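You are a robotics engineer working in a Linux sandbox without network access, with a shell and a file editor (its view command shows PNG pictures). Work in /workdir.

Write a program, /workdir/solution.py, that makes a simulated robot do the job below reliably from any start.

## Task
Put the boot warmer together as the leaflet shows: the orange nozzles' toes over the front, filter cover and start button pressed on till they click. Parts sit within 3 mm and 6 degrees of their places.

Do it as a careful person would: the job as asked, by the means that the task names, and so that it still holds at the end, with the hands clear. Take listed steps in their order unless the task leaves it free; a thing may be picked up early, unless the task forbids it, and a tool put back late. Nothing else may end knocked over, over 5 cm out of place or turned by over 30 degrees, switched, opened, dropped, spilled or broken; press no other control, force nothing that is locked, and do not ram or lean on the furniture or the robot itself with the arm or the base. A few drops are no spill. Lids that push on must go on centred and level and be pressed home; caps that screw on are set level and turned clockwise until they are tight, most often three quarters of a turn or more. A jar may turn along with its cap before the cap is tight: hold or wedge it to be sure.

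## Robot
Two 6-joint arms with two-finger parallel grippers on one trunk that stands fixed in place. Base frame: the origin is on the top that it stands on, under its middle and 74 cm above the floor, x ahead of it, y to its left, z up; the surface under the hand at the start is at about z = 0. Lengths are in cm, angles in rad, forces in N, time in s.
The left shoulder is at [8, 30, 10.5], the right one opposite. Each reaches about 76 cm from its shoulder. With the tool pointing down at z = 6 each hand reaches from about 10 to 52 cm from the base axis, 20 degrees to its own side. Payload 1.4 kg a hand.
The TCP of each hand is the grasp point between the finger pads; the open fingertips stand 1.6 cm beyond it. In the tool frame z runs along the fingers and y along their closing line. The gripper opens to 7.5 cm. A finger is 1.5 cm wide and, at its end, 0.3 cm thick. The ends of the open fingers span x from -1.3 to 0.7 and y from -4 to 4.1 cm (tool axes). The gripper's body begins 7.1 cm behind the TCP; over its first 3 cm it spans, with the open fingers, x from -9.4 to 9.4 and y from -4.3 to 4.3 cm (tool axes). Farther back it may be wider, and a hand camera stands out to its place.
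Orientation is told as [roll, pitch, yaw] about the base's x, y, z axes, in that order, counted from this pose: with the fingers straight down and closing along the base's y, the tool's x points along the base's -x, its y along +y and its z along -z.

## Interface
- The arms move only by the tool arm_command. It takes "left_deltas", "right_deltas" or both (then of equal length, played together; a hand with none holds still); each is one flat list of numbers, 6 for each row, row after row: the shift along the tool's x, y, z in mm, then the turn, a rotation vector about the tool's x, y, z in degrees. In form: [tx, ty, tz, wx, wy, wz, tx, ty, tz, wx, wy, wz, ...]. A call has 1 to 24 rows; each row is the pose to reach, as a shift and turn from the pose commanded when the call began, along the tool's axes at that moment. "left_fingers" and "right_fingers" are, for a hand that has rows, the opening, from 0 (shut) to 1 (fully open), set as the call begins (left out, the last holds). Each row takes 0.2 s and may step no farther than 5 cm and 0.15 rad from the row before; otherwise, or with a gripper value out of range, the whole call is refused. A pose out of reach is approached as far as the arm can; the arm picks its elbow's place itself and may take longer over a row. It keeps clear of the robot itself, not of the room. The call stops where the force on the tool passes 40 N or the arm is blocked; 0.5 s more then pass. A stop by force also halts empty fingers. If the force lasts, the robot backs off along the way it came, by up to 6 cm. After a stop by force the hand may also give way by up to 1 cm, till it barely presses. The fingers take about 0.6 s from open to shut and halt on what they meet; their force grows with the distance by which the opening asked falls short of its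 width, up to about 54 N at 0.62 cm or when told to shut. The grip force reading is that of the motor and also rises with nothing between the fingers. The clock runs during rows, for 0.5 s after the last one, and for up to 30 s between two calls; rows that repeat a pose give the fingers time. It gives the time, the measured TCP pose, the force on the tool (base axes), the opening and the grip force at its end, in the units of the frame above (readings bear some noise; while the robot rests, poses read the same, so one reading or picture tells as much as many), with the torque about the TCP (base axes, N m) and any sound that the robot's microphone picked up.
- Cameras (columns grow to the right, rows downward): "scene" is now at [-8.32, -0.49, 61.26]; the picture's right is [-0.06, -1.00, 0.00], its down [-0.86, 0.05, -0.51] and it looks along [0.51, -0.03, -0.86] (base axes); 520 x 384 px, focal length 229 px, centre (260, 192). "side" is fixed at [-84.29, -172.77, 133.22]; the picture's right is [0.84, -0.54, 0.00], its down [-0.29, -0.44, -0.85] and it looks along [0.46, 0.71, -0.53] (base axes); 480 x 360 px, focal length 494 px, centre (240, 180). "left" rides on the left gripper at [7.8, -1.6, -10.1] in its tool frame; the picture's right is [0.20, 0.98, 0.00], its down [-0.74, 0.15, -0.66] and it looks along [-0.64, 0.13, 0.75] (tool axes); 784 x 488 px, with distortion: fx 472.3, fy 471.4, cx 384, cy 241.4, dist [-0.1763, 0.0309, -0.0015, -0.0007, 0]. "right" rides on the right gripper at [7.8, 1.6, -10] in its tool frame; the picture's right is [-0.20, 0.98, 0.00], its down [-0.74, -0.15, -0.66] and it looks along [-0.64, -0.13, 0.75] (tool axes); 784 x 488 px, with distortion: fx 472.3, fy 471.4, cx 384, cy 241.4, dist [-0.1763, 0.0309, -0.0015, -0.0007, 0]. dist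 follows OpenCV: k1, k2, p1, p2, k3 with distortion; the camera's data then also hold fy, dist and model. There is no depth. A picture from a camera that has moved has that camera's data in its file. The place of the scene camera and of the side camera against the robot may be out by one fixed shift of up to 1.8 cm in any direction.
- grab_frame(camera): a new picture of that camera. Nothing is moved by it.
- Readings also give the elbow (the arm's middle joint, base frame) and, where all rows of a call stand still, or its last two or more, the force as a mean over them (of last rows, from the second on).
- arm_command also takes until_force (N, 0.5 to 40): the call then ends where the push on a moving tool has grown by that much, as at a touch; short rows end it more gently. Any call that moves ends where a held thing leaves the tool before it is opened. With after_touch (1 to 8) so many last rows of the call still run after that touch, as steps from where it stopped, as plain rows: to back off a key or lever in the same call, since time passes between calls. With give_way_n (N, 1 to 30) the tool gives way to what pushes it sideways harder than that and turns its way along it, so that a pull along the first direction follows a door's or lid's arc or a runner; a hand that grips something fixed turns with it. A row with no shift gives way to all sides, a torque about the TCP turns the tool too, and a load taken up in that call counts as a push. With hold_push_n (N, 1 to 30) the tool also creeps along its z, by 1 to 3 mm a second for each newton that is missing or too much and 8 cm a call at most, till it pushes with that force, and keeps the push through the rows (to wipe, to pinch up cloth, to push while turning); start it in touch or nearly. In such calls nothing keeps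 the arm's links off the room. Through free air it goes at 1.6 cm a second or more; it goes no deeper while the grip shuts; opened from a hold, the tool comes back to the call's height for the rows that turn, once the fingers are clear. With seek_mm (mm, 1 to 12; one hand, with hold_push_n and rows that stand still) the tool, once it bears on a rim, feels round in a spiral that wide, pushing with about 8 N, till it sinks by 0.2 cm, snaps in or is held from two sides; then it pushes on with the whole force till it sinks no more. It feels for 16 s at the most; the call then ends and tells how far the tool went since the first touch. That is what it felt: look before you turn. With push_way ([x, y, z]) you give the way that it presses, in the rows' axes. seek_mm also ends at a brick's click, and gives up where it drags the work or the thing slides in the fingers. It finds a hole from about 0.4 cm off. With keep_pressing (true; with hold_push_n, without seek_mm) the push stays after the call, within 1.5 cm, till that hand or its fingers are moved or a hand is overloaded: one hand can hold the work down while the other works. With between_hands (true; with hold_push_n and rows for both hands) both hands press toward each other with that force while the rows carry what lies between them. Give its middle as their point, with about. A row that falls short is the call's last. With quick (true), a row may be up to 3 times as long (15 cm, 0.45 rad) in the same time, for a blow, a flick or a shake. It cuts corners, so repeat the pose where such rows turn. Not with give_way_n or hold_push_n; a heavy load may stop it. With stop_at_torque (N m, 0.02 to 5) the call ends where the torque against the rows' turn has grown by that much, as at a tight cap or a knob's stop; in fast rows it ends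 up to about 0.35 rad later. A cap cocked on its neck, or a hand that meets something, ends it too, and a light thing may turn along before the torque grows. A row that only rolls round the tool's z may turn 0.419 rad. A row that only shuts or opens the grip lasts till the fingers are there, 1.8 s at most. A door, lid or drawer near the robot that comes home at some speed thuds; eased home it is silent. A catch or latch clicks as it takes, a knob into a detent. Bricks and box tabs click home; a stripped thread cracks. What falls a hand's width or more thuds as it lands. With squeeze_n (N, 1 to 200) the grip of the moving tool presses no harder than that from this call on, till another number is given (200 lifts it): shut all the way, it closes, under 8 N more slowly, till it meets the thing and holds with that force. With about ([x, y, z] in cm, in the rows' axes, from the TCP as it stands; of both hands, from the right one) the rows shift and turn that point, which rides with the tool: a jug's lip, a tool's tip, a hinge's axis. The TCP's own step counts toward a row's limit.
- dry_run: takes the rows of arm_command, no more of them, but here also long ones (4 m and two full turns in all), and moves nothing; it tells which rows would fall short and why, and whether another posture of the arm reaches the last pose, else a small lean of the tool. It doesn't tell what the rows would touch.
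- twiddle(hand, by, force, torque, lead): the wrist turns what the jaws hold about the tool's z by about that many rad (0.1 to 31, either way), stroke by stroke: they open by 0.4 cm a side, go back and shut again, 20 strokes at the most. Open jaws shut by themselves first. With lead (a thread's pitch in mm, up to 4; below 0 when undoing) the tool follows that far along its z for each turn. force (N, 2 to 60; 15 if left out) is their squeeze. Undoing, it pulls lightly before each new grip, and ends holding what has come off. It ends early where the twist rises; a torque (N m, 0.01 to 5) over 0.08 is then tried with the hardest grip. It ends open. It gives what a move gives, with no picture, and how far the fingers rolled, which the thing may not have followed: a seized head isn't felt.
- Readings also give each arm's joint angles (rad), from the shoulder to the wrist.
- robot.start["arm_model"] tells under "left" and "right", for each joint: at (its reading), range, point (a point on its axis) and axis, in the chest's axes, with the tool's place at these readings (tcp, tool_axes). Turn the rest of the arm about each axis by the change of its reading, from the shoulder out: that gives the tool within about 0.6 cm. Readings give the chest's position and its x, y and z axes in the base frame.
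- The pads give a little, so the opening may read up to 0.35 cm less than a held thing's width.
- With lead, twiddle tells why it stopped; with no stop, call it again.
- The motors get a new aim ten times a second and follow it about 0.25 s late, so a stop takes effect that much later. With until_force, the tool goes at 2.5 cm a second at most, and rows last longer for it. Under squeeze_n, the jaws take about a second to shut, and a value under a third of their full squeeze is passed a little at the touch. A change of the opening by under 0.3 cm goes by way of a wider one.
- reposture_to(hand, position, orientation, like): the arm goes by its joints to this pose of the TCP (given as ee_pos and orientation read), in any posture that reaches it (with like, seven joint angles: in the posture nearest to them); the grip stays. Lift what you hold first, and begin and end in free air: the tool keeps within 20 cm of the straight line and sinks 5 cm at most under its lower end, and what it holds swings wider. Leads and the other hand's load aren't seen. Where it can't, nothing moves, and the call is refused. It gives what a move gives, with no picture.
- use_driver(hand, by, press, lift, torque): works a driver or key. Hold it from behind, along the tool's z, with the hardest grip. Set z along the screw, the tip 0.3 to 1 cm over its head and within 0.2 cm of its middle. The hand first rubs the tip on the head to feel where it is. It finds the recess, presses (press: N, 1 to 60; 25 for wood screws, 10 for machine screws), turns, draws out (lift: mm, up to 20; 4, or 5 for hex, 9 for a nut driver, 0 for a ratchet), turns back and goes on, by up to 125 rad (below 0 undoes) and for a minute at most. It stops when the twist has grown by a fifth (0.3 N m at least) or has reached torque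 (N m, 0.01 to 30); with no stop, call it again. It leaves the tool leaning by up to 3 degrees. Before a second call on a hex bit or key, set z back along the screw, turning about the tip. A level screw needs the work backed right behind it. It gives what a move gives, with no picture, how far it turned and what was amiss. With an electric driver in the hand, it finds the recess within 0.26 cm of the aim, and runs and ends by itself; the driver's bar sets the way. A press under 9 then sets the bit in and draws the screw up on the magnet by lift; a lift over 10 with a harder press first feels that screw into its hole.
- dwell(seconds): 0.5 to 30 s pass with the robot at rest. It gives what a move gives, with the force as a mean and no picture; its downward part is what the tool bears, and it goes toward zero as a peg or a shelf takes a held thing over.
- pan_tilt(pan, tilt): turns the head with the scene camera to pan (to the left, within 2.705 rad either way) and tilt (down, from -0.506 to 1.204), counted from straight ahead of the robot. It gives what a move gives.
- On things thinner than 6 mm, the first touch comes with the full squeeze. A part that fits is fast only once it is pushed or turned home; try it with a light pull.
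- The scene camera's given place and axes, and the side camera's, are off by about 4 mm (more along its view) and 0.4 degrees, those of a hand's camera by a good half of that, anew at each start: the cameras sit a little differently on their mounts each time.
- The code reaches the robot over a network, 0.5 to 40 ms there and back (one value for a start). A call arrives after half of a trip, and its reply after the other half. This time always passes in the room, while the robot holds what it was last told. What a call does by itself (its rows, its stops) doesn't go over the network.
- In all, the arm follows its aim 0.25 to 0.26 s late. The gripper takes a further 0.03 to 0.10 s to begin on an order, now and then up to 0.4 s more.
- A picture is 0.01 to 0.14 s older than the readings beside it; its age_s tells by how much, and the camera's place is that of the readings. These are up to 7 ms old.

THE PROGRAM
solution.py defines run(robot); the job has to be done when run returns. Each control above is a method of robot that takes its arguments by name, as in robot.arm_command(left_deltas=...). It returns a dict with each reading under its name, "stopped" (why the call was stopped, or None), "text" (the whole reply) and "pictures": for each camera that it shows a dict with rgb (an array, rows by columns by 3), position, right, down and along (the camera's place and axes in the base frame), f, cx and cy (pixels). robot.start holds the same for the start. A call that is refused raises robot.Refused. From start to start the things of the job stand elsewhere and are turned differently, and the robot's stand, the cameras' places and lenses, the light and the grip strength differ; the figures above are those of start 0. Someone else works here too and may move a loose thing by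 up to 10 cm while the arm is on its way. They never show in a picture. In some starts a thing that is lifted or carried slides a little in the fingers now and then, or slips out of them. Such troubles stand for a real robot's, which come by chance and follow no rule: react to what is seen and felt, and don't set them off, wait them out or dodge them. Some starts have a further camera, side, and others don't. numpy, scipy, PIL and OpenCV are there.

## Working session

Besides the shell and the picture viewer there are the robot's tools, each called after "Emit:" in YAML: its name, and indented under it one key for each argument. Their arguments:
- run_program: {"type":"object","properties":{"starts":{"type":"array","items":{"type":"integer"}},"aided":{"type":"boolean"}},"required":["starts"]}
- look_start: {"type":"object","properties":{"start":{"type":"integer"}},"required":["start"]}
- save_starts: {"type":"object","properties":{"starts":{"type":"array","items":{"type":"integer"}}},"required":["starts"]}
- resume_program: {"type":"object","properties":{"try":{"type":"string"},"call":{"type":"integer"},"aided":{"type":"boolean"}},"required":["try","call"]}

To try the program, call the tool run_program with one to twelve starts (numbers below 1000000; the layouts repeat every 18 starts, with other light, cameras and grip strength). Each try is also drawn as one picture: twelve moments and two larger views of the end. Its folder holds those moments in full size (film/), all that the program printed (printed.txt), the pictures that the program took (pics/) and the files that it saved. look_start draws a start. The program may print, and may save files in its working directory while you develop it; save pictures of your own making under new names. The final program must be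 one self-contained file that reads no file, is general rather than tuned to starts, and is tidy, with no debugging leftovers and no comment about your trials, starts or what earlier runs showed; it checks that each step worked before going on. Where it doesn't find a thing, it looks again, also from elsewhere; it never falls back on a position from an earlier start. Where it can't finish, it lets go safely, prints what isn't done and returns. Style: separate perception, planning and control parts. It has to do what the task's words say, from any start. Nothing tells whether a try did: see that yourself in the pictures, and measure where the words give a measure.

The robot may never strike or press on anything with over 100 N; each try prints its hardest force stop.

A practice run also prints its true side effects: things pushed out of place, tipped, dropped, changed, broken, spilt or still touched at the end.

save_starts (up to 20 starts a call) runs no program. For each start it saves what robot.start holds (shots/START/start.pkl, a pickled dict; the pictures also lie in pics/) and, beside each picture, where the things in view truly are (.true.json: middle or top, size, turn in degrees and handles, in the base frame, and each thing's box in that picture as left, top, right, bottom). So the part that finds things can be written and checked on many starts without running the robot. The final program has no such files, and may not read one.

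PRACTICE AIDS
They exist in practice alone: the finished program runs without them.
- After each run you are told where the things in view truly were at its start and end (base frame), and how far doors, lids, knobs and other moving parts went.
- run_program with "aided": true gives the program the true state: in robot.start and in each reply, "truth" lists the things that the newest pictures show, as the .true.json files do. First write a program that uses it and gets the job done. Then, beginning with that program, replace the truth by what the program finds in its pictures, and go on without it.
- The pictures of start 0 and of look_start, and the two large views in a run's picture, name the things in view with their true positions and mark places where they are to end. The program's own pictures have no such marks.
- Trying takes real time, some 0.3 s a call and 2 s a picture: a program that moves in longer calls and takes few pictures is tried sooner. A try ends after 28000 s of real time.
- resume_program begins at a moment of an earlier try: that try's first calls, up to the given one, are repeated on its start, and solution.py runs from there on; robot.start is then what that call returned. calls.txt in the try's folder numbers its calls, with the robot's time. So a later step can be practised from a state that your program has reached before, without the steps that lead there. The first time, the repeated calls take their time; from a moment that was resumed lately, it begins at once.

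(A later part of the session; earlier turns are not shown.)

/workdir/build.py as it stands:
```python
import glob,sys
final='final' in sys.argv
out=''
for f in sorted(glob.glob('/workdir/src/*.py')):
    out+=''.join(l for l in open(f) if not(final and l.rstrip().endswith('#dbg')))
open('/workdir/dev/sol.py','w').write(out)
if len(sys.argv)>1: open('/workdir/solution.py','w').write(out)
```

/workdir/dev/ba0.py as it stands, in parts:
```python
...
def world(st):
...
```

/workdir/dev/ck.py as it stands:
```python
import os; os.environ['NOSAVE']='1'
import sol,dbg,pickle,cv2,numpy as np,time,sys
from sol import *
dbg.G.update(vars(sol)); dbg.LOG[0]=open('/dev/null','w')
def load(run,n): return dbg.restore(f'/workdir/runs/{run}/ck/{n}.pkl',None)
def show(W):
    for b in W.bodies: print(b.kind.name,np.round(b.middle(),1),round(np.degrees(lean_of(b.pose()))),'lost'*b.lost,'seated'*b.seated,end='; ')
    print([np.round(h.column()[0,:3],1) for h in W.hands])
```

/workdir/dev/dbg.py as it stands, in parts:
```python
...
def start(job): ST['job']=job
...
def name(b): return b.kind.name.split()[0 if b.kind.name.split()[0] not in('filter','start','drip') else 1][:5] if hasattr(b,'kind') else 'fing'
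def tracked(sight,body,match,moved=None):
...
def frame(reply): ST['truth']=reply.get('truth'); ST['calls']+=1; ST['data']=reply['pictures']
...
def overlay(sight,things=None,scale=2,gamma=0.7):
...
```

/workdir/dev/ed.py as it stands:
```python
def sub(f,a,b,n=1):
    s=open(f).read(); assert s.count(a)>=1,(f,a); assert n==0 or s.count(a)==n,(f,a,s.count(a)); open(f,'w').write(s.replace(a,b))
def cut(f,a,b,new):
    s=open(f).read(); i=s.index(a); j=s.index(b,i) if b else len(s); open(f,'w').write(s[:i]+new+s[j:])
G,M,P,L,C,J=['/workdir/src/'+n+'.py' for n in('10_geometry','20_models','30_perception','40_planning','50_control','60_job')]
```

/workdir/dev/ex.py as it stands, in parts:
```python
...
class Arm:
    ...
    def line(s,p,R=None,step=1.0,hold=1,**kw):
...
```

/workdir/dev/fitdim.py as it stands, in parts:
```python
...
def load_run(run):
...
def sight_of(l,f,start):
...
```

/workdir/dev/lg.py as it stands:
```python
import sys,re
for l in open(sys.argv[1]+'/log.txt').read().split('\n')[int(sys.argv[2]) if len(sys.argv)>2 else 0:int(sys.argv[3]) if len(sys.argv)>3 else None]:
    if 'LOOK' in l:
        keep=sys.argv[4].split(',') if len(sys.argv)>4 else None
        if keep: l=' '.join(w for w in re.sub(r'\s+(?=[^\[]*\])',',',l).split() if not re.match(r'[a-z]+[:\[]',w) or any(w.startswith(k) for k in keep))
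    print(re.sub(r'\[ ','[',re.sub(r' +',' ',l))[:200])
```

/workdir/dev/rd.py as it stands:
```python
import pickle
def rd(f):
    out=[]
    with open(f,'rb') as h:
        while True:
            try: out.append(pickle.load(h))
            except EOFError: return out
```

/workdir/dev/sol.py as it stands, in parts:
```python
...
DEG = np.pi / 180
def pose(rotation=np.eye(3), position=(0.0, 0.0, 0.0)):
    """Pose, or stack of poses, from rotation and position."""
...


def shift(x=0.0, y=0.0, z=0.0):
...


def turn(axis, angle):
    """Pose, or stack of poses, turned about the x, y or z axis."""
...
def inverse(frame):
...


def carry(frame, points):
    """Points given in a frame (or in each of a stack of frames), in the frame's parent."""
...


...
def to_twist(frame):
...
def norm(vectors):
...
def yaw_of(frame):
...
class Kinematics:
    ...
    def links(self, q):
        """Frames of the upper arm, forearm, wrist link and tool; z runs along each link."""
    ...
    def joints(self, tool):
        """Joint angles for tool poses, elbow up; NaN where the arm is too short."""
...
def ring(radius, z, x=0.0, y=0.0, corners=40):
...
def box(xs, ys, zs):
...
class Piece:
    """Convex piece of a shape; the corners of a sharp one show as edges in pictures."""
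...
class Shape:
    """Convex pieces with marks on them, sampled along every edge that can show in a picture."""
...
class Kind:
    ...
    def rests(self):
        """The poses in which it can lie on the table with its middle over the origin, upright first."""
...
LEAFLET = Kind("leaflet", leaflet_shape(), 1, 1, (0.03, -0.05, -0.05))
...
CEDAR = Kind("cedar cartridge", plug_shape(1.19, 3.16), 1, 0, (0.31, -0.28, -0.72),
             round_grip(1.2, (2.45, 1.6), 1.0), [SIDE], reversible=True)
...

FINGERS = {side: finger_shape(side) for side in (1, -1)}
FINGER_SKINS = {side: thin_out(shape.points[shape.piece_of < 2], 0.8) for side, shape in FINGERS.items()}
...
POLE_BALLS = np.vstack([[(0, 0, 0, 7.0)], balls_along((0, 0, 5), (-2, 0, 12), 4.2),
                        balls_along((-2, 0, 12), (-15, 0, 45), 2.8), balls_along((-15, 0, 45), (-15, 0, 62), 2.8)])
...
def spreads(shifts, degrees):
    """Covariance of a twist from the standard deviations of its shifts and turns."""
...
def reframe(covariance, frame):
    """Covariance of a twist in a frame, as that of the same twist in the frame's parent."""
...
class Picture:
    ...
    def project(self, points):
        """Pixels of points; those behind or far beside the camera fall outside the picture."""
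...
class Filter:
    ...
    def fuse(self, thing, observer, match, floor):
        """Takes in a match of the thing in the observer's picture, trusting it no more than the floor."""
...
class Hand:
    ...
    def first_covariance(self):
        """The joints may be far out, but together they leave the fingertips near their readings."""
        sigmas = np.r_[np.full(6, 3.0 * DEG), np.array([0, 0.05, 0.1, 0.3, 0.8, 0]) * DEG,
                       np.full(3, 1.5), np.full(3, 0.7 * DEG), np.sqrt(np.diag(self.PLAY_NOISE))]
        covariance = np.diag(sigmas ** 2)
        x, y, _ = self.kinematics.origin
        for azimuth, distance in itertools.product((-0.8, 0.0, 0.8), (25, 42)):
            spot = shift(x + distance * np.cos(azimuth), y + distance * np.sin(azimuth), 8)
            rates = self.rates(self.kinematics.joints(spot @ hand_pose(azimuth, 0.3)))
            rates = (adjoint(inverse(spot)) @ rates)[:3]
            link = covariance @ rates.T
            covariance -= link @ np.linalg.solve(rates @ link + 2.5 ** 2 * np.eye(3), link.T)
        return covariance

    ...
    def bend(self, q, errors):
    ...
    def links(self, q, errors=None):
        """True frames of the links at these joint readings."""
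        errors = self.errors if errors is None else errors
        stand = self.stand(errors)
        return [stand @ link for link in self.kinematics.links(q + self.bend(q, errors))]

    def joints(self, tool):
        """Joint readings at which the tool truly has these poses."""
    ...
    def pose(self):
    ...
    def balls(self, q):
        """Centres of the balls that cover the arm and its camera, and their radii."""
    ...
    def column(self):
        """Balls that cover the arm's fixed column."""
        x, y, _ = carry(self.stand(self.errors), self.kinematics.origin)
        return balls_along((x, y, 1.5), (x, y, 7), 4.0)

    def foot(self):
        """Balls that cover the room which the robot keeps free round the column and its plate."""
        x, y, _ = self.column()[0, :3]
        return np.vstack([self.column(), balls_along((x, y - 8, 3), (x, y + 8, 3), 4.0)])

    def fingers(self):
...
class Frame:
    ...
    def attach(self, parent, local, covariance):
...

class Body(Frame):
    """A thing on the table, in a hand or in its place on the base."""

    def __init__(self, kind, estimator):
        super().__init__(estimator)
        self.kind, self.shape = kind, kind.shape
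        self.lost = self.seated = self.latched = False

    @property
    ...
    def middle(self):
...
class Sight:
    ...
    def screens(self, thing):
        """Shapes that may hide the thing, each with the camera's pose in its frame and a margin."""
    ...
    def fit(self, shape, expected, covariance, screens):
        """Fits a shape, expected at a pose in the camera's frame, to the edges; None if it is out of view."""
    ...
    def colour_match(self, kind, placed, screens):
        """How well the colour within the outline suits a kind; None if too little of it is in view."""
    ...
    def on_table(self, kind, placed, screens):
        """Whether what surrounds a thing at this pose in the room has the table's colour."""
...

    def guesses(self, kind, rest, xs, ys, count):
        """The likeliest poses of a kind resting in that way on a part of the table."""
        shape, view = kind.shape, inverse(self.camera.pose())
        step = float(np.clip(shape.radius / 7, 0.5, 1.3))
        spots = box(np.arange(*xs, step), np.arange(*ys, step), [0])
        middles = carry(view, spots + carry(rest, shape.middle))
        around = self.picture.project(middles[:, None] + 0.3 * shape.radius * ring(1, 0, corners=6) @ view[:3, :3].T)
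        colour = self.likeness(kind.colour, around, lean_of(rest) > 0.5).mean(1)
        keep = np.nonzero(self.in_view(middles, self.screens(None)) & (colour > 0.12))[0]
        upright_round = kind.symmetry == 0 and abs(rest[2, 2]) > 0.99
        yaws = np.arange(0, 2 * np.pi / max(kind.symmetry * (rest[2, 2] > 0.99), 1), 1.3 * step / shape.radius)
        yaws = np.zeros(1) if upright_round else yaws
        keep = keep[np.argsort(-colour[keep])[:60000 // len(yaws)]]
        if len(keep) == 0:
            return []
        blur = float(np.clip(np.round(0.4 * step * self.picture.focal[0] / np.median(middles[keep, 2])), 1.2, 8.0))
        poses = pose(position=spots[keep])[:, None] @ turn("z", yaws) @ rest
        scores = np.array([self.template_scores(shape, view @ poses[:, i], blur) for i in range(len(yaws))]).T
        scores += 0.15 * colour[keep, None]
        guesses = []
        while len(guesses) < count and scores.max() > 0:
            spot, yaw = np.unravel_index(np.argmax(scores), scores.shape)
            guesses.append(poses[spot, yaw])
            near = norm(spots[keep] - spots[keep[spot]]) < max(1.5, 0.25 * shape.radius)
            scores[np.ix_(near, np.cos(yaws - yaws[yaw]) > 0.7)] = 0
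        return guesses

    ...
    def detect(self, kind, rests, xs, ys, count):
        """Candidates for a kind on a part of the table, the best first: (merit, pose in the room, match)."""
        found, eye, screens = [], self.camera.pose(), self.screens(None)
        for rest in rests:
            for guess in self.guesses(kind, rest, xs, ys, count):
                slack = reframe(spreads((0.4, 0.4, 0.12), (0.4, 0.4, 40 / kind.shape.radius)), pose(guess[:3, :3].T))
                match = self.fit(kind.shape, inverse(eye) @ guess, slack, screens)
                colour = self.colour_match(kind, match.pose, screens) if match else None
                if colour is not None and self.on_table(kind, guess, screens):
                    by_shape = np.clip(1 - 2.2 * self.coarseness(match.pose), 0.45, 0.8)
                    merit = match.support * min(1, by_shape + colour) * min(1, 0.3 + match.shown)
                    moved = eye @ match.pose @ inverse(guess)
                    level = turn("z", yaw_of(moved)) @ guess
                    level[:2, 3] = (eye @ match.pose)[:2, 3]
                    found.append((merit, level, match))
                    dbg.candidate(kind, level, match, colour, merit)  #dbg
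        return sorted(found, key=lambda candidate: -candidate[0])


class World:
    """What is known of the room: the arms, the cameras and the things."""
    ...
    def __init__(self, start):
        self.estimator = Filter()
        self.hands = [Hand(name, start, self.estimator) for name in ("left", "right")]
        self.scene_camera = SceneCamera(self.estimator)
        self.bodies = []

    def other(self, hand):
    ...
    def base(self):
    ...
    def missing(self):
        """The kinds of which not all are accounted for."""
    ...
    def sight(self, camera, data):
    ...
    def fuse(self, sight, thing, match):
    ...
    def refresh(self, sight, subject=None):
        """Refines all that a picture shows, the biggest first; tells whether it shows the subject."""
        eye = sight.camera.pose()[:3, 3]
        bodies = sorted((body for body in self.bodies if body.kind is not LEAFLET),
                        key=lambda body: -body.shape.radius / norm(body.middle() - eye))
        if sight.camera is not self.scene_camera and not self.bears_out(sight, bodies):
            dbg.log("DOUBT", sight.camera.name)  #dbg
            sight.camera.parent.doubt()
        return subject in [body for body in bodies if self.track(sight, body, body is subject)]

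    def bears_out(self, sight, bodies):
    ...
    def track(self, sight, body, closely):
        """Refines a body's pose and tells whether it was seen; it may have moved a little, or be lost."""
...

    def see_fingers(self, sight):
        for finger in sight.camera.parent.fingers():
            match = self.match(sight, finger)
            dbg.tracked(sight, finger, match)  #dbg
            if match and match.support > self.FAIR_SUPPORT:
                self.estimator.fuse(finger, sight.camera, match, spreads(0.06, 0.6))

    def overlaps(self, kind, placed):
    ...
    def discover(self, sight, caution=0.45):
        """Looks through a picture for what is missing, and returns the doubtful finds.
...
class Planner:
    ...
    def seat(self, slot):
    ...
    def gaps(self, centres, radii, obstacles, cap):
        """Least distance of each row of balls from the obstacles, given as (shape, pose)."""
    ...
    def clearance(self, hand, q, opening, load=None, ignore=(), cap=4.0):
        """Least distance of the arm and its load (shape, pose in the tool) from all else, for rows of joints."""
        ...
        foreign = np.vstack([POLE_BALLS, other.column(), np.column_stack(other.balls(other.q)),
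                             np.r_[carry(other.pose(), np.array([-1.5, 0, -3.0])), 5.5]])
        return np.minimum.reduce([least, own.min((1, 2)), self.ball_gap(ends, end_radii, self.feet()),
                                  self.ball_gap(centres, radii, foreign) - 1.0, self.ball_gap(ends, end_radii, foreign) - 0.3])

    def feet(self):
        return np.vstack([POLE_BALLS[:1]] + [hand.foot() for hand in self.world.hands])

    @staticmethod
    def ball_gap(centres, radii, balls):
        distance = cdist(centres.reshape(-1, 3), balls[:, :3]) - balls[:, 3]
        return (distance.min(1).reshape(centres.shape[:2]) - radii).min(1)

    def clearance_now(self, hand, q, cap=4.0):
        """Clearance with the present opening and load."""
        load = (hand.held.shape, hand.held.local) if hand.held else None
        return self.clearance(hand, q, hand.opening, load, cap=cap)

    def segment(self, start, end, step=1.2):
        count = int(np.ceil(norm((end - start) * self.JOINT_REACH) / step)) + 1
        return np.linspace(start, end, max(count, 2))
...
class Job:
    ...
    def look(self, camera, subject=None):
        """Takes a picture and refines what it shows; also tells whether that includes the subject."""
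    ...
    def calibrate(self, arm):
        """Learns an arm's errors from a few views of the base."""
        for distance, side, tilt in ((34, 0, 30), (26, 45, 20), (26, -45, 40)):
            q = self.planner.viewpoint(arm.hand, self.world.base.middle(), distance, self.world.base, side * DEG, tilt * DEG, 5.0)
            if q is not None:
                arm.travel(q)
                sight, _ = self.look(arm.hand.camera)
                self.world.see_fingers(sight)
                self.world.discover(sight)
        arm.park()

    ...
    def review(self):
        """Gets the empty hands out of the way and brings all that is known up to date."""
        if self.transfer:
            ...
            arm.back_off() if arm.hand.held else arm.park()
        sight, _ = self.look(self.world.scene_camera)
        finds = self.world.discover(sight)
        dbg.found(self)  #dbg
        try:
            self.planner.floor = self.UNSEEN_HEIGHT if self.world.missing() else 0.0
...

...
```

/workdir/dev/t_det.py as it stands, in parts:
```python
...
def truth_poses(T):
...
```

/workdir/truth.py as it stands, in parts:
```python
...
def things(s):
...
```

View /workdir/v/a.jpg

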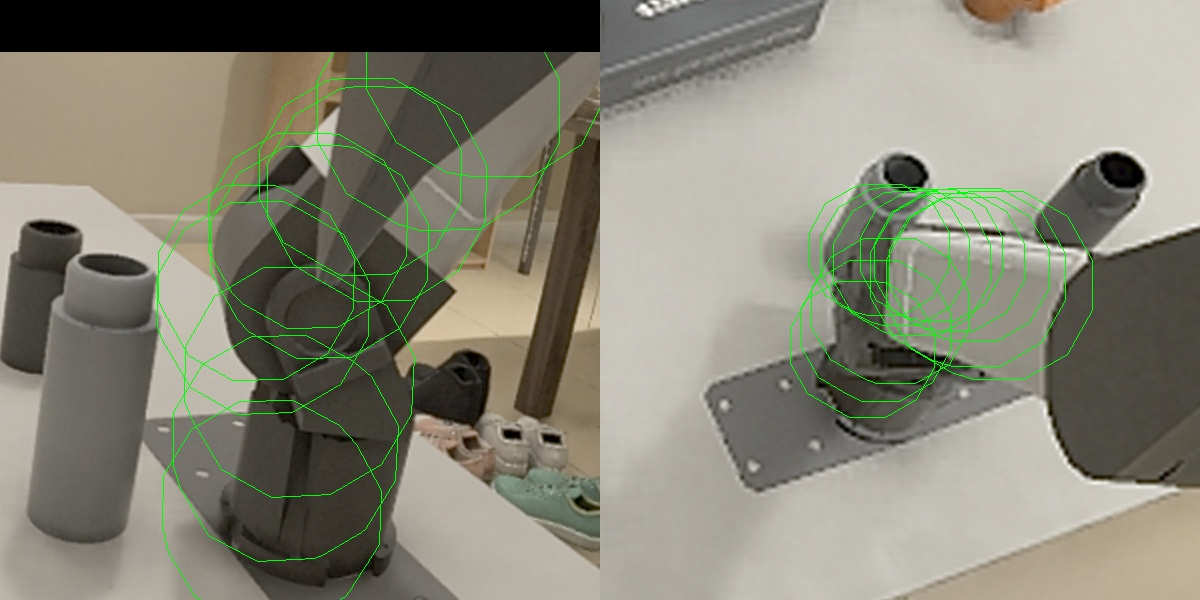

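```bash
cd /workdir/dev && cat > t_a.py <<'EOF'
from fitdim import *
ims=[]
for run,lay in (('015_start100',10),('015_start104',14),('015_start116',8),('013_start101',11)):
    L,P=load_run('/workdir/runs/'+run); start=pickle.load(open(f'../shots/{lay}/start.pkl','rb'))
    n=[i for i,l in enumerate(L) if l['cam']=='scene'][-1]
    W,s=sight_of(L[n],P[n],start); t=next(t for t in L[n]['truth'] if t['name']=='boot warmer base')
    off=(W.base.middle()-t['centre'])*[1,1,0]; row=[]
    for h in W.hands:
        sc=6; im=cv2.resize(((s.picture.rgb[...,::-1]/255)**.55*255).astype('uint8'),None,fx=sc,fy=sc,interpolation=cv2.INTER_CUBIC)
        nom=h.kinematics.origin*[1,1,0]
        for c,col in ((nom+off,(0,255,0)),(h.column()[0,:3]*[1,1,0],(0,0,255))):
            u=s.picture.project(carry(inverse(s.camera.pose()),ring(3.7,0.8,*c[:2],corners=40)))
            cv2.polylines(im,[(u*sc+sc/2).astype(np.int32)],True,col,1)
        u=(u.mean(0)*sc).astype(int); im=cv2.copyMakeBorder(im,150,150,150,150,0); row.append(im[u[1]:u[1]+300,u[0]:u[0]+300] if 0<=u[0]<520*sc and 0<=u[1]<384*sc else np.zeros((300,300,3),'uint8'))
        print(run,np.round(off,1),np.round(h.column()[0,:2]-nom[:2]-off[:2],1))
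    ims.append(np.vstack(row))
cv2.imwrite('../v/a.jpg',np.hstack(ims))
EOF
python3 t_a.py
```

```text
015_start100 [ 0.5  0.5 -0. ] [0.  0.1]
015_start100 [ 0.5  0.5 -0. ] [-1.5 -0.3]
015_start104 [ 0.5 -0.1 -0. ] [-1.  -0.1]
015_start104 [ 0.5 -0.1 -0. ] [ 0.2 -0.2]
015_start116 [ 0.  -0.4 -0. ] [0.4 0.1]
015_start116 [ 0.  -0.4 -0. ] [-0.1 -0.3]
013_start101 [-0.6  0.1 -0. ] [-1.3  0.3]
013_start101 [-0.6  0.1 -0. ] [ 0.3 -0. ]
```

View /workdir/v/a.jpg

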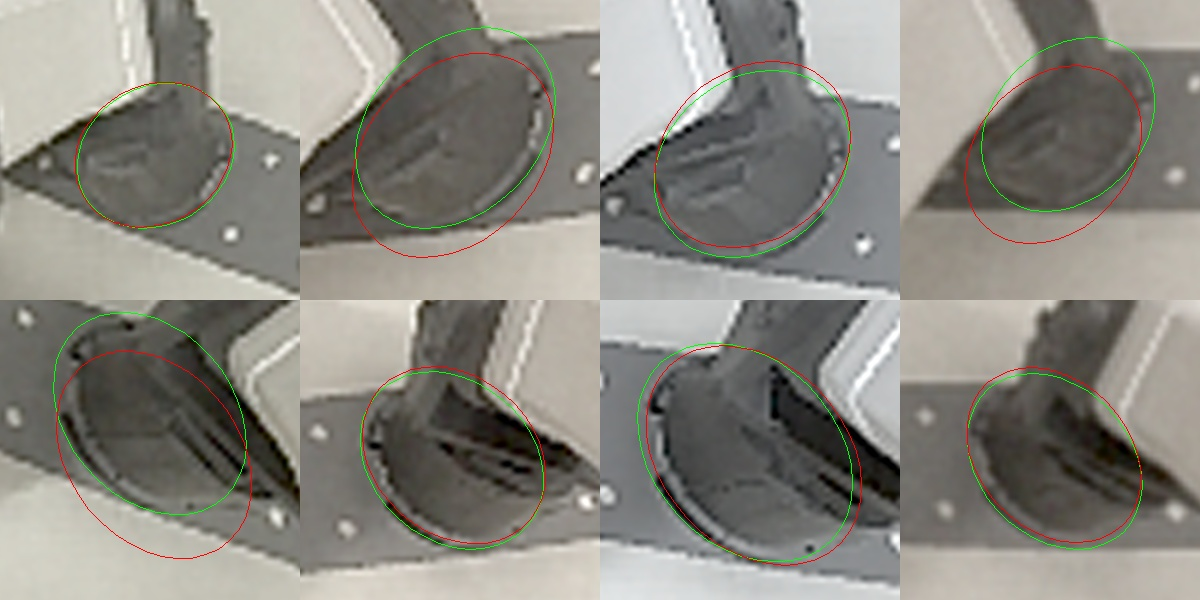

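```bash
cd /workdir/dev && cat > t_a.py <<'EOF'
from fitdim import *
ims=[]
for run,lay in (('015_start100',10),('015_start124',16),('015_start116',8),('013_start101',11)):
    L,P=load_run('/workdir/runs/'+run); start=pickle.load(open(f'../shots/{lay}/start.pkl','rb'))
    n=[i for i,l in enumerate(L) if l['cam']=='scene'][-1]
    W,s=sight_of(L[n],P[n],start); t=next(t for t in L[n]['truth'] if t['name']=='boot warmer base')
    off=(W.base.middle()-t['centre'])*[1,1,0]; row=[]
    for h in W.hands:
        g=np.stack(np.meshgrid(np.arange(7,-7,-.05),np.arange(13,-13,-.05),[0.2],indexing='ij'),-1)[:,:,0]+h.kinematics.origin*[1,1,0]+off
        u=s.picture.project(carry(inverse(s.camera.pose()),g.reshape(-1,3))).reshape(*g.shape[:2],2).astype('float32')
        im=cv2.remap(((s.picture.rgb[...,::-1]/255)**.6*255).astype('uint8'),u,None,cv2.INTER_CUBIC)
        for x in (-3.6,3.6): cv2.line(im,(0,int(140-x*20)),(30,int(140-x*20)),(0,0,255)); cv2.line(im,(490,int(140-x*20)),(520,int(140-x*20)),(0,0,255))
        for y in (-10,10): cv2.line(im,(int(260-y*20),0),(int(260-y*20),50),(0,0,255)); cv2.line(im,(int(260-y*20),230),(int(260-y*20),280),(0,0,255))
        row.append(im)
    ims.append(np.hstack(row))
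cv2.imwrite('../v/a.jpg',cv2.resize(np.vstack(ims),None,fx=.8,fy=.8))
L,P=load_run('/workdir/runs/015_start124'); start=pickle.load(open(f'../shots/16/start.pkl','rb'))
for n in [i for i,l in enumerate(L) if l['cam']=='scene'][:3]:
    l=dict(L[n]); l['bodies']=[b for b in L[max(n,1)]['bodies'] if b[0]!='leaflet']
    W,s=sight_of(l,P[n],start)
    print(n,[(round(m,2),np.round(p[:2,3]),round(np.degrees(yaw_of(p))),round(k.support,2),round(k.shown,2)) for m,p,k in s.detect(LEAFLET,LEAFLET.rests(),*W.TABLE,7)][:3])
    P0=shift(53,-25.5)@turn('z',3.6*DEG); m=s.fit(LEAFLET.shape,inverse(s.camera.pose())@P0,spreads((1,1,.1),(.3,.3,2)),s.screens(None)); print(m.support,m.shown,s.colour_match(LEAFLET,m.pose,s.screens(None)),s.on_table(LEAFLET,P0,s.screens(None)))
EOF
python3 t_a.py
```

```text
0 [(np.float64(0.89), array([ 55., -26.]), 2, 0.93, np.float64(0.66)), (np.float64(0.57), array([ 55., -15.]), -176, 0.62, np.float64(1.0)), (0.53, array([56., -8.]), 174, 0.53, np.float64(0.98))]
0.9355551918666759 0.657258064516129 0.660955396404225 True
24 [(0.75, array([ 53., -26.]), 4, 0.75, np.float64(0.71)), (0.51, array([55., -7.]), 173, 0.51, np.float64(0.96)), (0.51, array([ 70., -27.]), 178, 0.51, np.float64(1.0))]
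0.9249917676757357 0.657258064516129 0.6752152783494986 True
31 [(0.74, array([ 53., -26.]), 4, 0.74, np.float64(0.71)), (0.52, array([55., -8.]), 174, 0.52, np.float64(0.98)), (0.5, array([ 70., -27.]), 178, 0.5, np.float64(1.0))]
0.9245635305907188 0.657258064516129 0.6733476165918058 True
```

View /workdir/v/a.jpg

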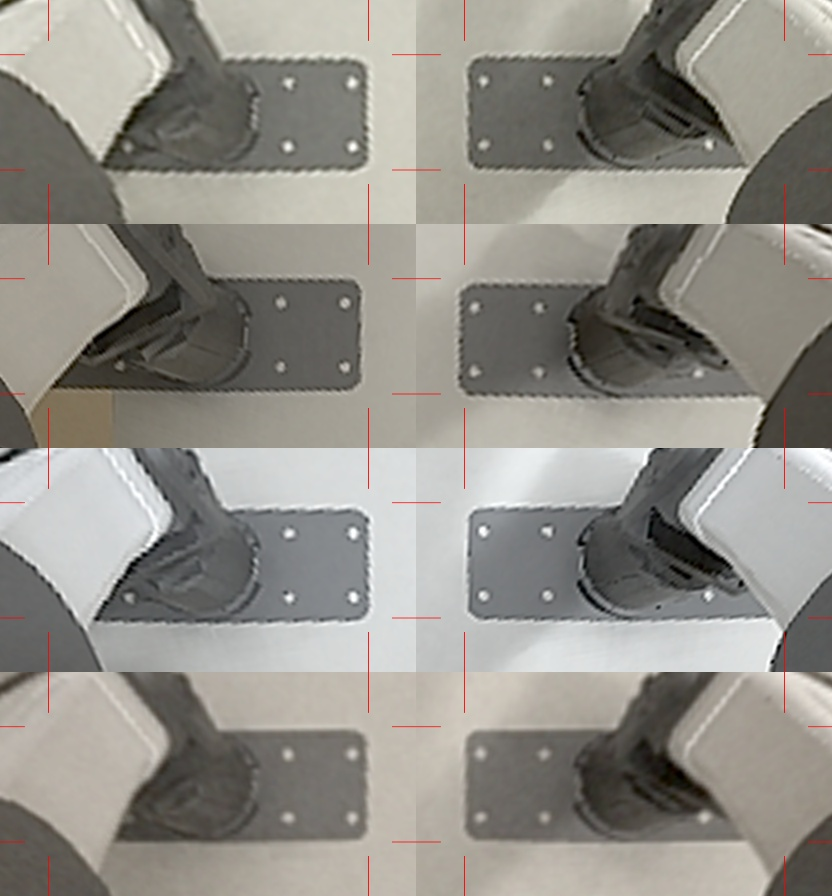

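```bash
cd /workdir/dev && python3 - <<'EOF'
from ed import *
sub(M,"FINGERS = {side","PLATE = Shape([Piece(box((-3.5, 3.5), (-10, 10), (0, 0.2)))], gap=0.6)  # under each arm's column\nFINGERS = {side")
sub(P,'''        """True frames of the links at these joint readings."""
        errors = self.errors if errors is None else errors
        stand = self.stand(errors)
        return [stand @ link for link in self.kinematics.links(q + self.bend(q, errors))]
''','''        """True frames of the links at these joint readings; the error of the stand spares the upper arm."""
        errors = self.errors if errors is None else errors
        upper, *others = self.kinematics.links(q + self.bend(q, errors))
        return [upper] + [self.stand(errors) @ link for link in others]
''')
sub(P,"        x, y, _ = carry(self.stand(self.errors), self.kinematics.origin)\n","        x, y, _ = self.kinematics.origin\n")
sub(P,"        x, y, _ = self.column()[0, :3]\n","        x, y, _ = self.kinematics.origin\n")
sub(P,'''class Body(Frame):''','''class Plate(Frame):
    """The plate under an arm: a landmark that ties what the cameras see to the robot's own frame."""

    def __init__(self, hand):
        super().__init__(hand.estimator)
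        self.shape = PLATE
        self.attach(None, shift(*hand.kinematics.origin[:2]), spreads(0.1, 0.3))


class Body(Frame):''')
sub(P,'''    def see_fingers(self, sight):
        for finger in sight.camera.parent.fingers():
            match = self.match(sight, finger)
            dbg.tracked(sight, finger, match)  #dbg
            if match and match.support > self.FAIR_SUPPORT:
                self.estimator.fuse(finger, sight.camera, match, spreads(0.06, 0.6))
''','''    def see_robot(self, sight):
        """Learns how a camera sits from the parts of the robot that it sees."""
        for part in self.plates if sight.camera is self.scene_camera else sight.camera.parent.fingers():
            match = self.match(sight, part)
            dbg.tracked(sight, part, match)  #dbg
            if match and match.support > self.FAIR_SUPPORT:
                self.estimator.fuse(part, sight.camera, match, spreads(0.06, 0.6))
''')
sub(P,"        self.bodies = []\n","        self.plates = [Plate(hand) for hand in self.hands]\n        self.bodies = []\n")
sub(J,"self.world.see_fingers(sight)","self.world.see_robot(sight)")
sub(J,'''        sight, _ = self.look(self.world.scene_camera)
''','''        sight, _ = self.look(self.world.scene_camera)
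        if not self.world.bodies:
            self.world.see_robot(sight)
''')
sub(P,'''        return subject in [body for body in bodies if self.track(sight, body, body is subject)]
''','''        seen = [body for body in bodies if self.track(sight, body, body is subject)]
        self.drop_doubles()
        return subject in seen and not subject.lost

    def drop_doubles(self):
        """Where two bodies have been fitted to one thing, one that lies loose is in truth elsewhere."""
        for first, second in itertools.permutations(self.bodies, 2):
            if first.kind is second.kind and second.parent is None and not first.lost:
                second.lost |= norm(first.middle() - second.middle()) < 2.5
''')
sub(P,'''        step = float(np.clip(shape.radius / 7, 0.5, 1.3))
''','''        step = self.grid_step(kind)
''')
sub(P,'''    def guesses(self, kind''','''    @staticmethod
    def grid_step(kind):
        return float(np.clip(kind.shape.radius / 7, 0.5, 1.3))

    def guesses(self, kind''')
sub(P,'''        found, eye, screens = [], self.camera.pose(), self.screens(None)
        for rest in rests:
            for guess in self.guesses(kind, rest, xs, ys, count):
                slack = reframe(spreads((0.4, 0.4, 0.12), (0.4, 0.4, 40 / kind.shape.radius)), pose(guess[:3, :3].T))
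                match = self.fit(kind.shape, inverse(eye) @ guess, slack, screens)
''','''        found, eye, screens, step = [], self.camera.pose(), self.screens(None), self.grid_step(kind)
        slack = spreads(step * np.array([0.8, 0.8, 0.24]), (0.4, 0.4, 75 * step / kind.shape.radius))
        for rest in rests:
            for guess in self.guesses(kind, rest, xs, ys, count):
                match = self.fit(kind.shape, inverse(eye) @ guess, reframe(slack, pose(guess[:3, :3].T)), screens)
''')
EOF
cd .. && python3 build.py && sed -n 12,60p dev/t_det.py
```

```text
        out.append((k,P))
    return out
if __name__=='__main__':
    ALL=[]
    for s in map(int,sys.argv[1:]):
        d=pickle.load(open(f'../shots/{s}/start.pkl','rb')); W=World(d); t=time.time(); dbg.CAND.clear()
        S=W.sight(W.scene_camera,d['pictures']['scene']); W.discover(S)
        T=truth_poses(things(s)); out=[]
        for b in W.bodies:
            if b.kind is LEAFLET: out.append(f'L{np.round(b.pose()[:2,3])}'); continue
            e=[(norm(P[:2,3]-b.pose()[:2,3]),np.degrees(yaw_of(inverse(P)@b.pose()))) for k,P in T if k is b.kind]
            e,a=min(e) if e else (99,0)
            if b.kind.symmetry: a=(a+180/b.kind.symmetry)%(360/b.kind.symmetry)-180/b.kind.symmetry
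            else: a=0
            if e>2 or abs(a)>8: out.append(f'BAD {b.kind.name} {np.round(b.pose()[:2,3])} {e:.1f} {a:.0f}')
        print(s,f'{time.time()-t:.1f}s',len(W.bodies),out,'missing',[k.name.split()[0] for k in W.missing()])
        for n,P,su,sh,c,m in dbg.CAND:
            ok=any(k.name==n and norm(Q[:2,3]-P[:2,3])<2.4 and (k.symmetry==0 or np.cos(k.symmetry*yaw_of(inverse(Q)@P))>.9) for k,Q in T)
            ALL.append((s,n,ok,su,sh,c,m,P[:2,3]))
    pickle.dump(ALL,open('cand.pkl','wb'))
```

```bash
cd /workdir/dev && python3 - <<'EOF'
from ed import *
sub('t_det.py',"S=W.sight(W.scene_camera,d['pictures']['scene']); W.discover(S)\n        T=truth_poses(things(s)); out=[]","S=W.sight(W.scene_camera,d['pictures']['scene']); dbg.TRACK.clear(); W.see_robot(S); W.discover(S)\n        T=truth_poses(things(s)); out=[' '.join(dbg.TRACK),str(np.round(W.base.pose()[:2,3]-T[0][1][:2,3],1))]")
sub('t_det.py',"[k.name.split()[0] for k in W.missing()]","''.join(k.name[:3]+' ' for k in W.missing())")
EOF
(python3 t_det.py 0 1 2 3 4 5 6 7 8 > p0.txt & python3 t_det.py 9 10 11 12 13 14 15 16 17 > p1.txt; wait); cat p0.txt p1.txt
```

```text
0 8.0s 11 ['fing:0.98/0.6 fing:0.96/0.6', '[ 0.3 -0.2]', 'L[ 54. -13.]'] missing ora ced fil gre bla 
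1 6.8s 10 ['fing:0.99/0.6 fing:0.97/0.6', '[0.2 0.2]', 'L[55. 11.]'] missing ora tea sta gre bla 
2 6.9s 12 ['fing:0.98/0.6 fing:0.97/0.6', '[0.1 0. ]', 'L[55.  6.]'] missing ced fil gre bla 
3 6.5s 13 ['fing:0.98/0.6 fing:0.95/0.6', '[0.2 0.2]', 'L[55.  2.]'] missing ora sta gre bla 
4 6.6s 11 ['fing:0.96/0.6 fing:0.95/0.6', '[0.3 0.1]', 'L[55.  3.]'] missing ora sta gre bla 
5 7.8s 12 ['fing:0.97/0.6 fing:0.98/0.5', '[ 0.2 -0.2]', 'L[ 55. -15.]'] missing ora ced fil gre bla 
6 6.7s 10 ['fing:0.99/0.6 fing:0.91/0.6', '[ 0.2 -0.1]', 'L[55. -7.]'] missing tea sta air gre bla 
7 6.8s 12 ['fing:0.96/0.5 fing:0.96/0.6', '[0.1 0. ]', 'L[56.  7.]'] missing ora tea sta gre bla 
8 6.7s 11 ['fing:0.99/0.7 fing:0.97/0.7', '[0.1 0. ]', 'L[55. -4.]'] missing ora tea sta fil bla 
9 8.1s 10 ['fing:0.90/0.7 fing:0.98/0.6', '[0.3 0.2]', 'L[ 50. -16.]'] missing ora ced fil gre bla 
10 6.5s 13 ['fing:0.98/0.6 fing:0.96/0.5', '[0.2 0.1]', 'L[53. 20.]'] missing ora tea sta gre 
11 5.7s 13 ['fing:0.98/0.6 fing:0.98/0.5', '[0.2 0.1]', 'L[55. -6.]'] missing ced gre 
12 6.2s 15 ['fing:0.98/0.6 fing:0.96/0.7', '[0.2 0. ]', 'L[56. 16.]'] missing ora bla 
13 7.1s 11 ['fing:0.96/0.5 fing:0.97/0.6', '[0.2 0. ]', 'L[51. -6.]'] missing ced fil gre bla 
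14 6.8s 13 ['fing:0.95/0.7 fing:0.96/0.7', '[0.2 0. ]', 'L[50. -8.]'] missing ced fil gre 
15 7.5s 10 ['fing:0.93/0.6 fing:0.96/0.7', '[ 0.3 -0.1]', 'L[ 56. -12.]'] missing ora ced fil air gre bla 
16 6.5s 12 ['fing:0.94/0.5 fing:0.95/0.5', '[ 0.3 -0.2]', 'L[ 55. -25.]'] missing ced air gre bla 
17 6.8s 12 ['fing:0.97/0.7 fing:0.98/0.6', '[ 0.3 -0.1]', 'L[ 55. -10.]'] missing ced fil gre bla 
```

```bash
cd /workdir/dev && python3 - <<'EOF'
from ed import *
sub(M,"box((-3.5, 3.5), (-10, 10), (0, 0.2))","box((-3.6, 3.4), (-10, 10), (0, 0.2))")
EOF
cd .. && python3 build.py && cd dev && cat > t_a.py <<'EOF'
from t_det import *
d=pickle.load(open(f'../shots/6/start.pkl','rb')); W=World(d)
S=W.sight(W.scene_camera,d['pictures']['scene']); W.see_robot(S); W.discover(S)
cv2.imwrite('../v/a.jpg',dbg.overlay(S,scale=1.5))
print([(np.round(c[1][:2,3]),round(np.degrees(yaw_of(c[1]))),np.round(c[2:],2)) for c in dbg.CAND if c[0]=='leaflet'])
EOF
python3 t_a.py
```

```text
[(array([55., -7.]), -3, array([0.92, 0.96, 0.61, 0.92])), (array([ 54., -17.]), -2, array([0.75, 0.72, 0.52, 0.73])), (array([30.,  1.]), 94, array([0.42, 0.85, 0.59, 0.42])), (array([11., 12.]), -180, array([0.57, 0.69, 0.65, 0.57])), (array([55., -1.]), -3, array([0.6 , 0.94, 0.68, 0.6 ])), (array([ 9., -8.]), -7, array([0.42, 0.52, 0.55, 0.35])), (array([43., 29.]), -89, array([0.38, 0.99, 0.48, 0.35]))]
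```

View /workdir/v/a.jpg

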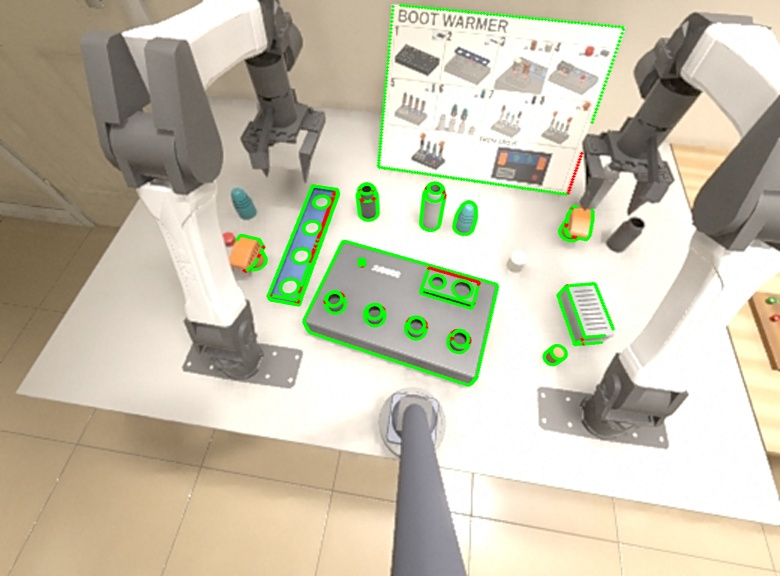

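```bash
cd /workdir && grep -n SETBACK runs/015_start104/log.txt; for n in $(grep -n SETBACK runs/015_start104/log.txt | cut -d: -f1); do python3 dev/lg.py runs/015_start104 $((n-9)) $((n+1)) base,butto | cut -c1-190; echo; done
```

```text
59:SETBACK the right arm was held up
155:SETBACK the start button or its place has shifted
#45 89 r n5 [40.33 -44.06 6.09] lag [0.07 0.1 0.27] [-0.2 -0.3 -0.1] F [0 0 1] o4.6 g0 
#46 LOOK 15 right | err base[,0.53,0.2,-0.15]t0/0.1
#47 90 r n4 [40.93 -44.61 3.77] lag [0.39 -0.13 0.6 ] [-0.6 -1.3 -0.1] F [1 0 3] o4.6 g0 
#48 91 r n2 [40.94 -44.59 3.67] lag [0.75 -0.41 0.83] [-1.4 -2.2 -0.1] F [-1 0 2] o4.6 g0 
#49 92 r n2 [40.9 -44.53 3.66] lag [1.06 -0.65 1.05] [-2.1 -3. -0.1] F [-4 2 2] o4.6 g0 
#50 93 r n2 [40.8 -44.59 3.64] lag [1.28 -0.95 1.25] [-2.7 -3.6 -0.1] F [-7 3 3] o4.6 g0 
#51 95 r n3 [40.79 -44.68 3.79] lag [1.26 -1.03 1.41] [-3. -3.5 -0.4] F [-1 0 5] o2.27 g39 {'n': 40, 'fingers': 0.0} 
#52 96 r n4 [39.32 -43.86 5.56] lag [-0.24 -0.18 -0.36] [-0.3 0.6 -0.2] F [-1 0 -1] o2.27 g39 
SETBACK the right arm was held up
CHECKPOINT 52

#128 227 l n2 [12.16 17.11 1.9 ] lag [0.13 0.04 -0.02] [-0.1 -0.3 0.2] F [2 0 0] o5.04 g0 
#129 228 l n3 [12.08 17.08 1.91] lag [0.05 0.01 -0.01] [-0. -0.2 0.1] F [0 0 0] o2.67 g37 {'n': 40, 'fingers': 0.0} 
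#130 230 l n4 [12.03 17.08 5.24] lag [-0.01 0.03 -0.18] [0.2 -0.1 -0. ] F [1 0 -2] o2.67 g37 
#131 232 l n8 [15.87 0.56 10.37] lag [0.16 0.07 0.06] [-0.1 -0.2 0.5] F [0 2 -1] o2.67 g36 
#132 239 r n24 [7.73 -11.72 23.28] lag [-0.04 -0.1 0.18] [-0.2 0.2 -0. ] F [1 2 4] o7.46 g0 {'fingers': 1.0} 
#133 240 r n6 [8.26 -9.62 13.14] lag [0.01 0.05 0.15] [-0.1 0. -0.3] F [-2 1 2] o7.46 g0 {'fingers': 1.0} 
#134 LOOK 43 left base:0.83/0.3 butto:0.97/0.5 | err base[,0.52,-0.12,-0.15]t0/0.1 butto[0.48,0.07,0.09]t0/1.1
#135 LOOK 44 right base:0.89/0.5 butto:0.93/0.6 | err base[,0.54,-0.1,-0.15]t0/0.1 butto[,0.55,-0.,-0.04]t0/1.8
SETBACK the start button or its place has shifted
CHECKPOINT 135
```

```bash
cd /workdir && grep "FOUND\|TRANSFER" runs/015_start104/log.txt | head -8 | sed 's/  */ /g' | cut -c1-330; sed -n 153,166p runs/015_start104/log.txt | grep -v LOOK | cut -c1-160;  cd dev; cat > t_a.py <<'EOF'
from ck import *
job=load('015_start104',52); W=job.world; PL=job.planner; show(W)
h=W.hands[1]; print(np.round(h.pose(),2))
EOF
git -C /workdir status 2>/dev/null | head -1; python3 t_a.py
```

```text
FOUND base[24. -6.3 3.4]t0 leafl[59.6 -6.9 12.5]t0 pan[33.2 11.9 0.8]t0 teal[37.4 30. 3.4]t0 butto[12.3 17.5 0.8]t0 grey[ 29.1 -23.8 5.1]t0 grey[ 47.2 -52.3 5.1]t0 cedar[ 41.1 -44.5 1.6]t0 orang[ 32.4 -36.7 3.2]t0 air[ 13.7 -23.8 1.6]t0 cover[ 26.1 -48.9 1.9]t0 teal[ 31.2 -30.4 3.4]t0 black[39.9 20.4 3.6]t0 grey[22.8 36.5 5.1]t0
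TRANSFER drip pan left at [33.2 11.8 -0. ] -> slot [ 22.9 -10.5 5. ] lean 0 tilt 20 wide 7.5 cost 0.4 real 81s
TRANSFER cedar cartridge right at [ 40.9 -44.5 -0. ] -> slot [29.5 -2.8 5.4] lean 0 tilt 10 wide 4.6 cost 0.0 real 136s
TRANSFER cedar cartridge right at [ 38.9 -43.7 1.9] -> slot [29.5 -2.8 5. ] lean 0 tilt 11 wide 4.6 cost 0.0 real 161s
TRANSFER air filter right at [ 13.4 -23.8 -0. ] -> slot [33.7 -3.8 5.4] lean 0 tilt 10 wide 5.4 cost 1.0 real 200s
TRANSFER filter cover right at [ 25.9 -48.9 -0. ] -> slot [31.8 -3.5 5.3] lean 0 tilt 10 wide 7.5 cost 0.3 real 259s
TRANSFER start button left at [12.3 17.1 -0. ] -> slot [15.7 0.4 5.2] lean 0 tilt 10 wide 5.0 cost 0.0 real 351s
TRANSFER start button left at [15.8 0.9 14.1] -> slot [15.7 0.3 5. ] lean 0 tilt 9 wide 5.0 cost 0.0 real 416s
SETBACK the start button or its place has shifted
CHECKPOINT 135
#136 242 l n3 [15.91  0.66 10.44] lag [0.16 0.05 0.07] [-0.2 -0.2  0.5] F [ 0  2 -1] o2.67 g36 {'n': 40, 'fingers': 0.0}  
#137 245 l n9 [15.7   1.19 16.04] lag [ 0.14  0.11 -0.25] [ 0.4 -0.1  0.2] F [0 1 0] o2.67 g36   
#138 251 r n24 [ 10.32 -25.72  72.  ] lag [ 0.39  0.01 -0.17] [ 0.1  0.8 -0. ] F [ 3 -2 -8] o7.46 g0   
#139 256 r n24 [ 14.92 -34.95  69.39] lag [-0.1   0.15  0.13] [-0.3 -0.   0.6] F [0 2 4] o7.46 g0   
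#140 259 r n12 [ 34.5  -43.64  39.14] lag [0.02 0.02 0.16] [-0.1 -0.4 -0.1] F [ 2 -2  5] o7.46 g0   
TRANSFER start button left at [15.8  0.9 14.1] -> slot [15.7  0.3  5. ] lean 0 tilt 9 wide 5.0 cost 0.0 real 416s
#142 261 l n4 [15.73  0.61 10.63] lag [0.1  0.01 0.25] [-0.1 -0.3  0.1] F [0 0 1] o2.67 g37   
#143 267 r n24 [  2.47 -12.71  20.64] lag [ 0.   -0.01  0.11] [0.2 0.2 0.1] F [ 3  3 -2] o7.46 g0 {'fingers': 1.0}  
#144 268 r n3 [  4.2  -14.68  14.53] lag [0.03 0.04 0.16] [ 0.2 -0.2 -0.2] F [-2 -2  2] o7.46 g0 {'fingers': 1.0}  
base [23.8 -6.4  3.5] 0  ; leaflet [59.4 -7.  12.5] 0  ; drip pan [ 22.8 -10.5   5.8] 0  seated; teal nozzle [37.2 29.7  3.4] 0  ; start button [12.2 17.3  0.8] 0  ; grey tube [ 28.8 -23.7   5.2] 0  ; grey tube [ 46.8 -52.    5.2] 0  ; cedar cartridge [ 39.1 -43.7   3.5] 5  ; orange nozzle [ 32.2 -36.5   3.2] 0  ; air filter [ 13.5 -23.7   1.6] 0  ; filter cover [ 25.8 -48.6   1.9] 0  ; teal nozzle [ 31.  -30.3   3.4] 0  ; black tube [39.6 20.2  3.7] 0  ; grey tube [22.6 36.2  5.2] 0  ; orange nozzle [25.9 21.   3.2] 0  ; grey tube [47.  21.9  5.2] 0  ; black tube [ 40.  -26.3   3.7] 0  ; [array([ 6. , 30. ,  1.5]), array([  6. , -30. ,   1.5])]
[[ -0.89   0.44   0.1   39.32]
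 [  0.44   0.9   -0.05 -43.86]
 [ -0.11  -0.    -0.99   5.56]
 [  0.     0.     0.     1.  ]]
```

```bash
cd /workdir/dev; cat > t_a.py <<'EOF'
from ck import *
from rd import rd
job=load('015_start104',52); W=job.world; PL=job.planner; h=W.hands[1]
for m in rd('/workdir/runs/015_start104/moves.pkl'):
    if m['call'] in (45,47,48,50):
        h.q=h.kinematics.joints(m['read']); h.opening=4.6; T=h.pose(); print(m['call'],np.round(T[:3,3],2),'F',m['r']['right_wrist_force'],'tq',m['r']['right_torque'])
        for b in W.bodies:
            if b.kind is CEDAR: continue
            c,r=h.balls(h.q[None]); g=PL.gaps(c,r,[(b.shape,b.pose())],4.0)[0]
            if g<3:
                top=carry(b.pose(),ring(1.6,b.shape.high[2],corners=8)); print('  ',b.kind.name,round(g,2),np.round(carry(inverse(T),top),1).tolist())
EOF
python3 t_a.py; cd ..; python3 - <<'EOF'
import cv2,numpy as np
ims=[cv2.imread(f'runs/015_start104/ov/{n}.jpg') for n in ('014','015')]
cv2.imwrite('v/a.jpg',cv2.resize(np.hstack(ims),None,fx=.55,fy=.55,interpolation=cv2.INTER_AREA))
EOF
```

```text
45 [ 40.36 -43.95   6.13] F [0.3, 0.2, 0.9] tq [0.01, 0.04, -0.04]
47 [ 40.94 -44.65   3.76] F [1.4, -0.4, 3.3] tq [-0.14, -0.17, -0.09]
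   grey tube 1.75 [[-11.0, -3.3, -4.5], [-10.1, -2.5, -4.6], [-8.9, -2.6, -4.9], [-8.1, -3.5, -5.0], [-8.2, -4.7, -5.0], [-9.1, -5.5, -4.9], [-10.3, -5.4, -4.6], [-11.1, -4.5, -4.5]]
48 [ 40.95 -44.62   3.66] F [-1.1, 0.3, 2.3] tq [-0.27, -0.18, -0.01]
   grey tube 1.67 [[-11.0, -3.4, -4.5], [-10.2, -2.6, -4.7], [-9.0, -2.6, -5.0], [-8.1, -3.5, -5.1], [-8.2, -4.8, -5.1], [-9.1, -5.6, -4.9], [-10.3, -5.5, -4.7], [-11.1, -4.6, -4.5]]
50 [ 40.81 -44.62   3.63] F [-6.7, 2.8, 2.6] tq [-0.32, -0.23, -0.1]
   grey tube 1.63 [[-11.1, -3.3, -4.6], [-10.3, -2.5, -4.8], [-9.1, -2.6, -5.0], [-8.2, -3.5, -5.2], [-8.3, -4.7, -5.2], [-9.2, -5.5, -5.0], [-10.4, -5.5, -4.7], [-11.2, -4.6, -4.6]]
```

View /workdir/v/a.jpg

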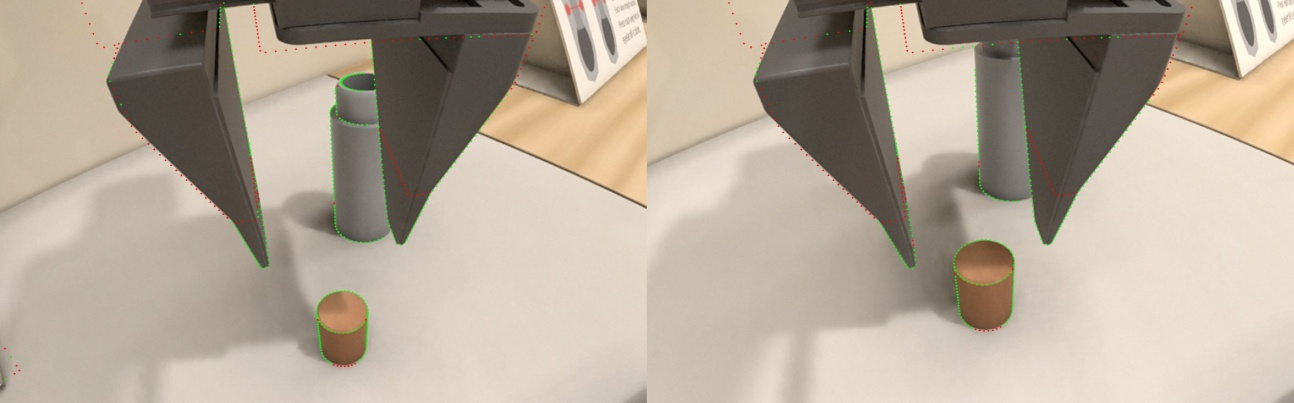

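```bash
cd /workdir/dev; cat > t_a.py <<'EOF'
from ck import *
from rd import rd
import glob
job=load('015_start104',135); W=job.world; PL=job.planner; h=W.hands[0]; T=job.transfer; body=T.body; slot=T.slot
facing = turn("z", yaw_of(inverse(PL.seat(slot)) @ T.goal))
for z in (3.4,2,.8):
    tool=shift(z=z) @ PL.seat(slot) @ facing @ inverse(body.local); q=h.joints(tool)[None]
    c,r=h.balls(q); o=W.hands[1]
    print(z,np.round(tool[:3,3],1),PL.clearance(h,q,h.opening),'feet',PL.ball_gap(c,r,PL.feet()),'pole',PL.ball_gap(c,r,POLE_BALLS),'other',PL.ball_gap(c,r,np.column_stack(o.balls(o.q))),[(b.kind.name,round(g,2)) for b in W.bodies if b is not body and (g:=PL.gaps(c,r,[(b.shape,b.pose())],4.0)[0])<2])
L=[]
for f in glob.glob('/workdir/runs/015*/moves.pkl'):
    for m in rd(f):
        d=to_twist(inverse(m['aim'])@m['read']); L.append((norm(d[:3]),np.degrees(norm(d[3:])),m['n']))
L=np.array(L); L=L[L[:,2]<12]; print(len(L),np.percentile(L[:,:2],[50,80,90,95,98],axis=0).round(2).T)
EOF
python3 t_a.py
```

```text
3.4 [15.6  0.6 10.4] [0.65405982] feet [-3.23268234] pole [9.80139731] other [5.01778603] []
2 [15.6  0.6  9. ] [0.11875214] feet [-3.23268234] pole [9.23675995] other [5.44755421] []
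0.8 [15.6  0.6  7.8] [-0.17447764] feet [-3.23268234] pole [8.84106284] other [5.0914027] []
1257 [[0.23 0.35 0.42 0.5  0.73]
 [0.39 0.59 0.71 0.86 1.1 ]]
```

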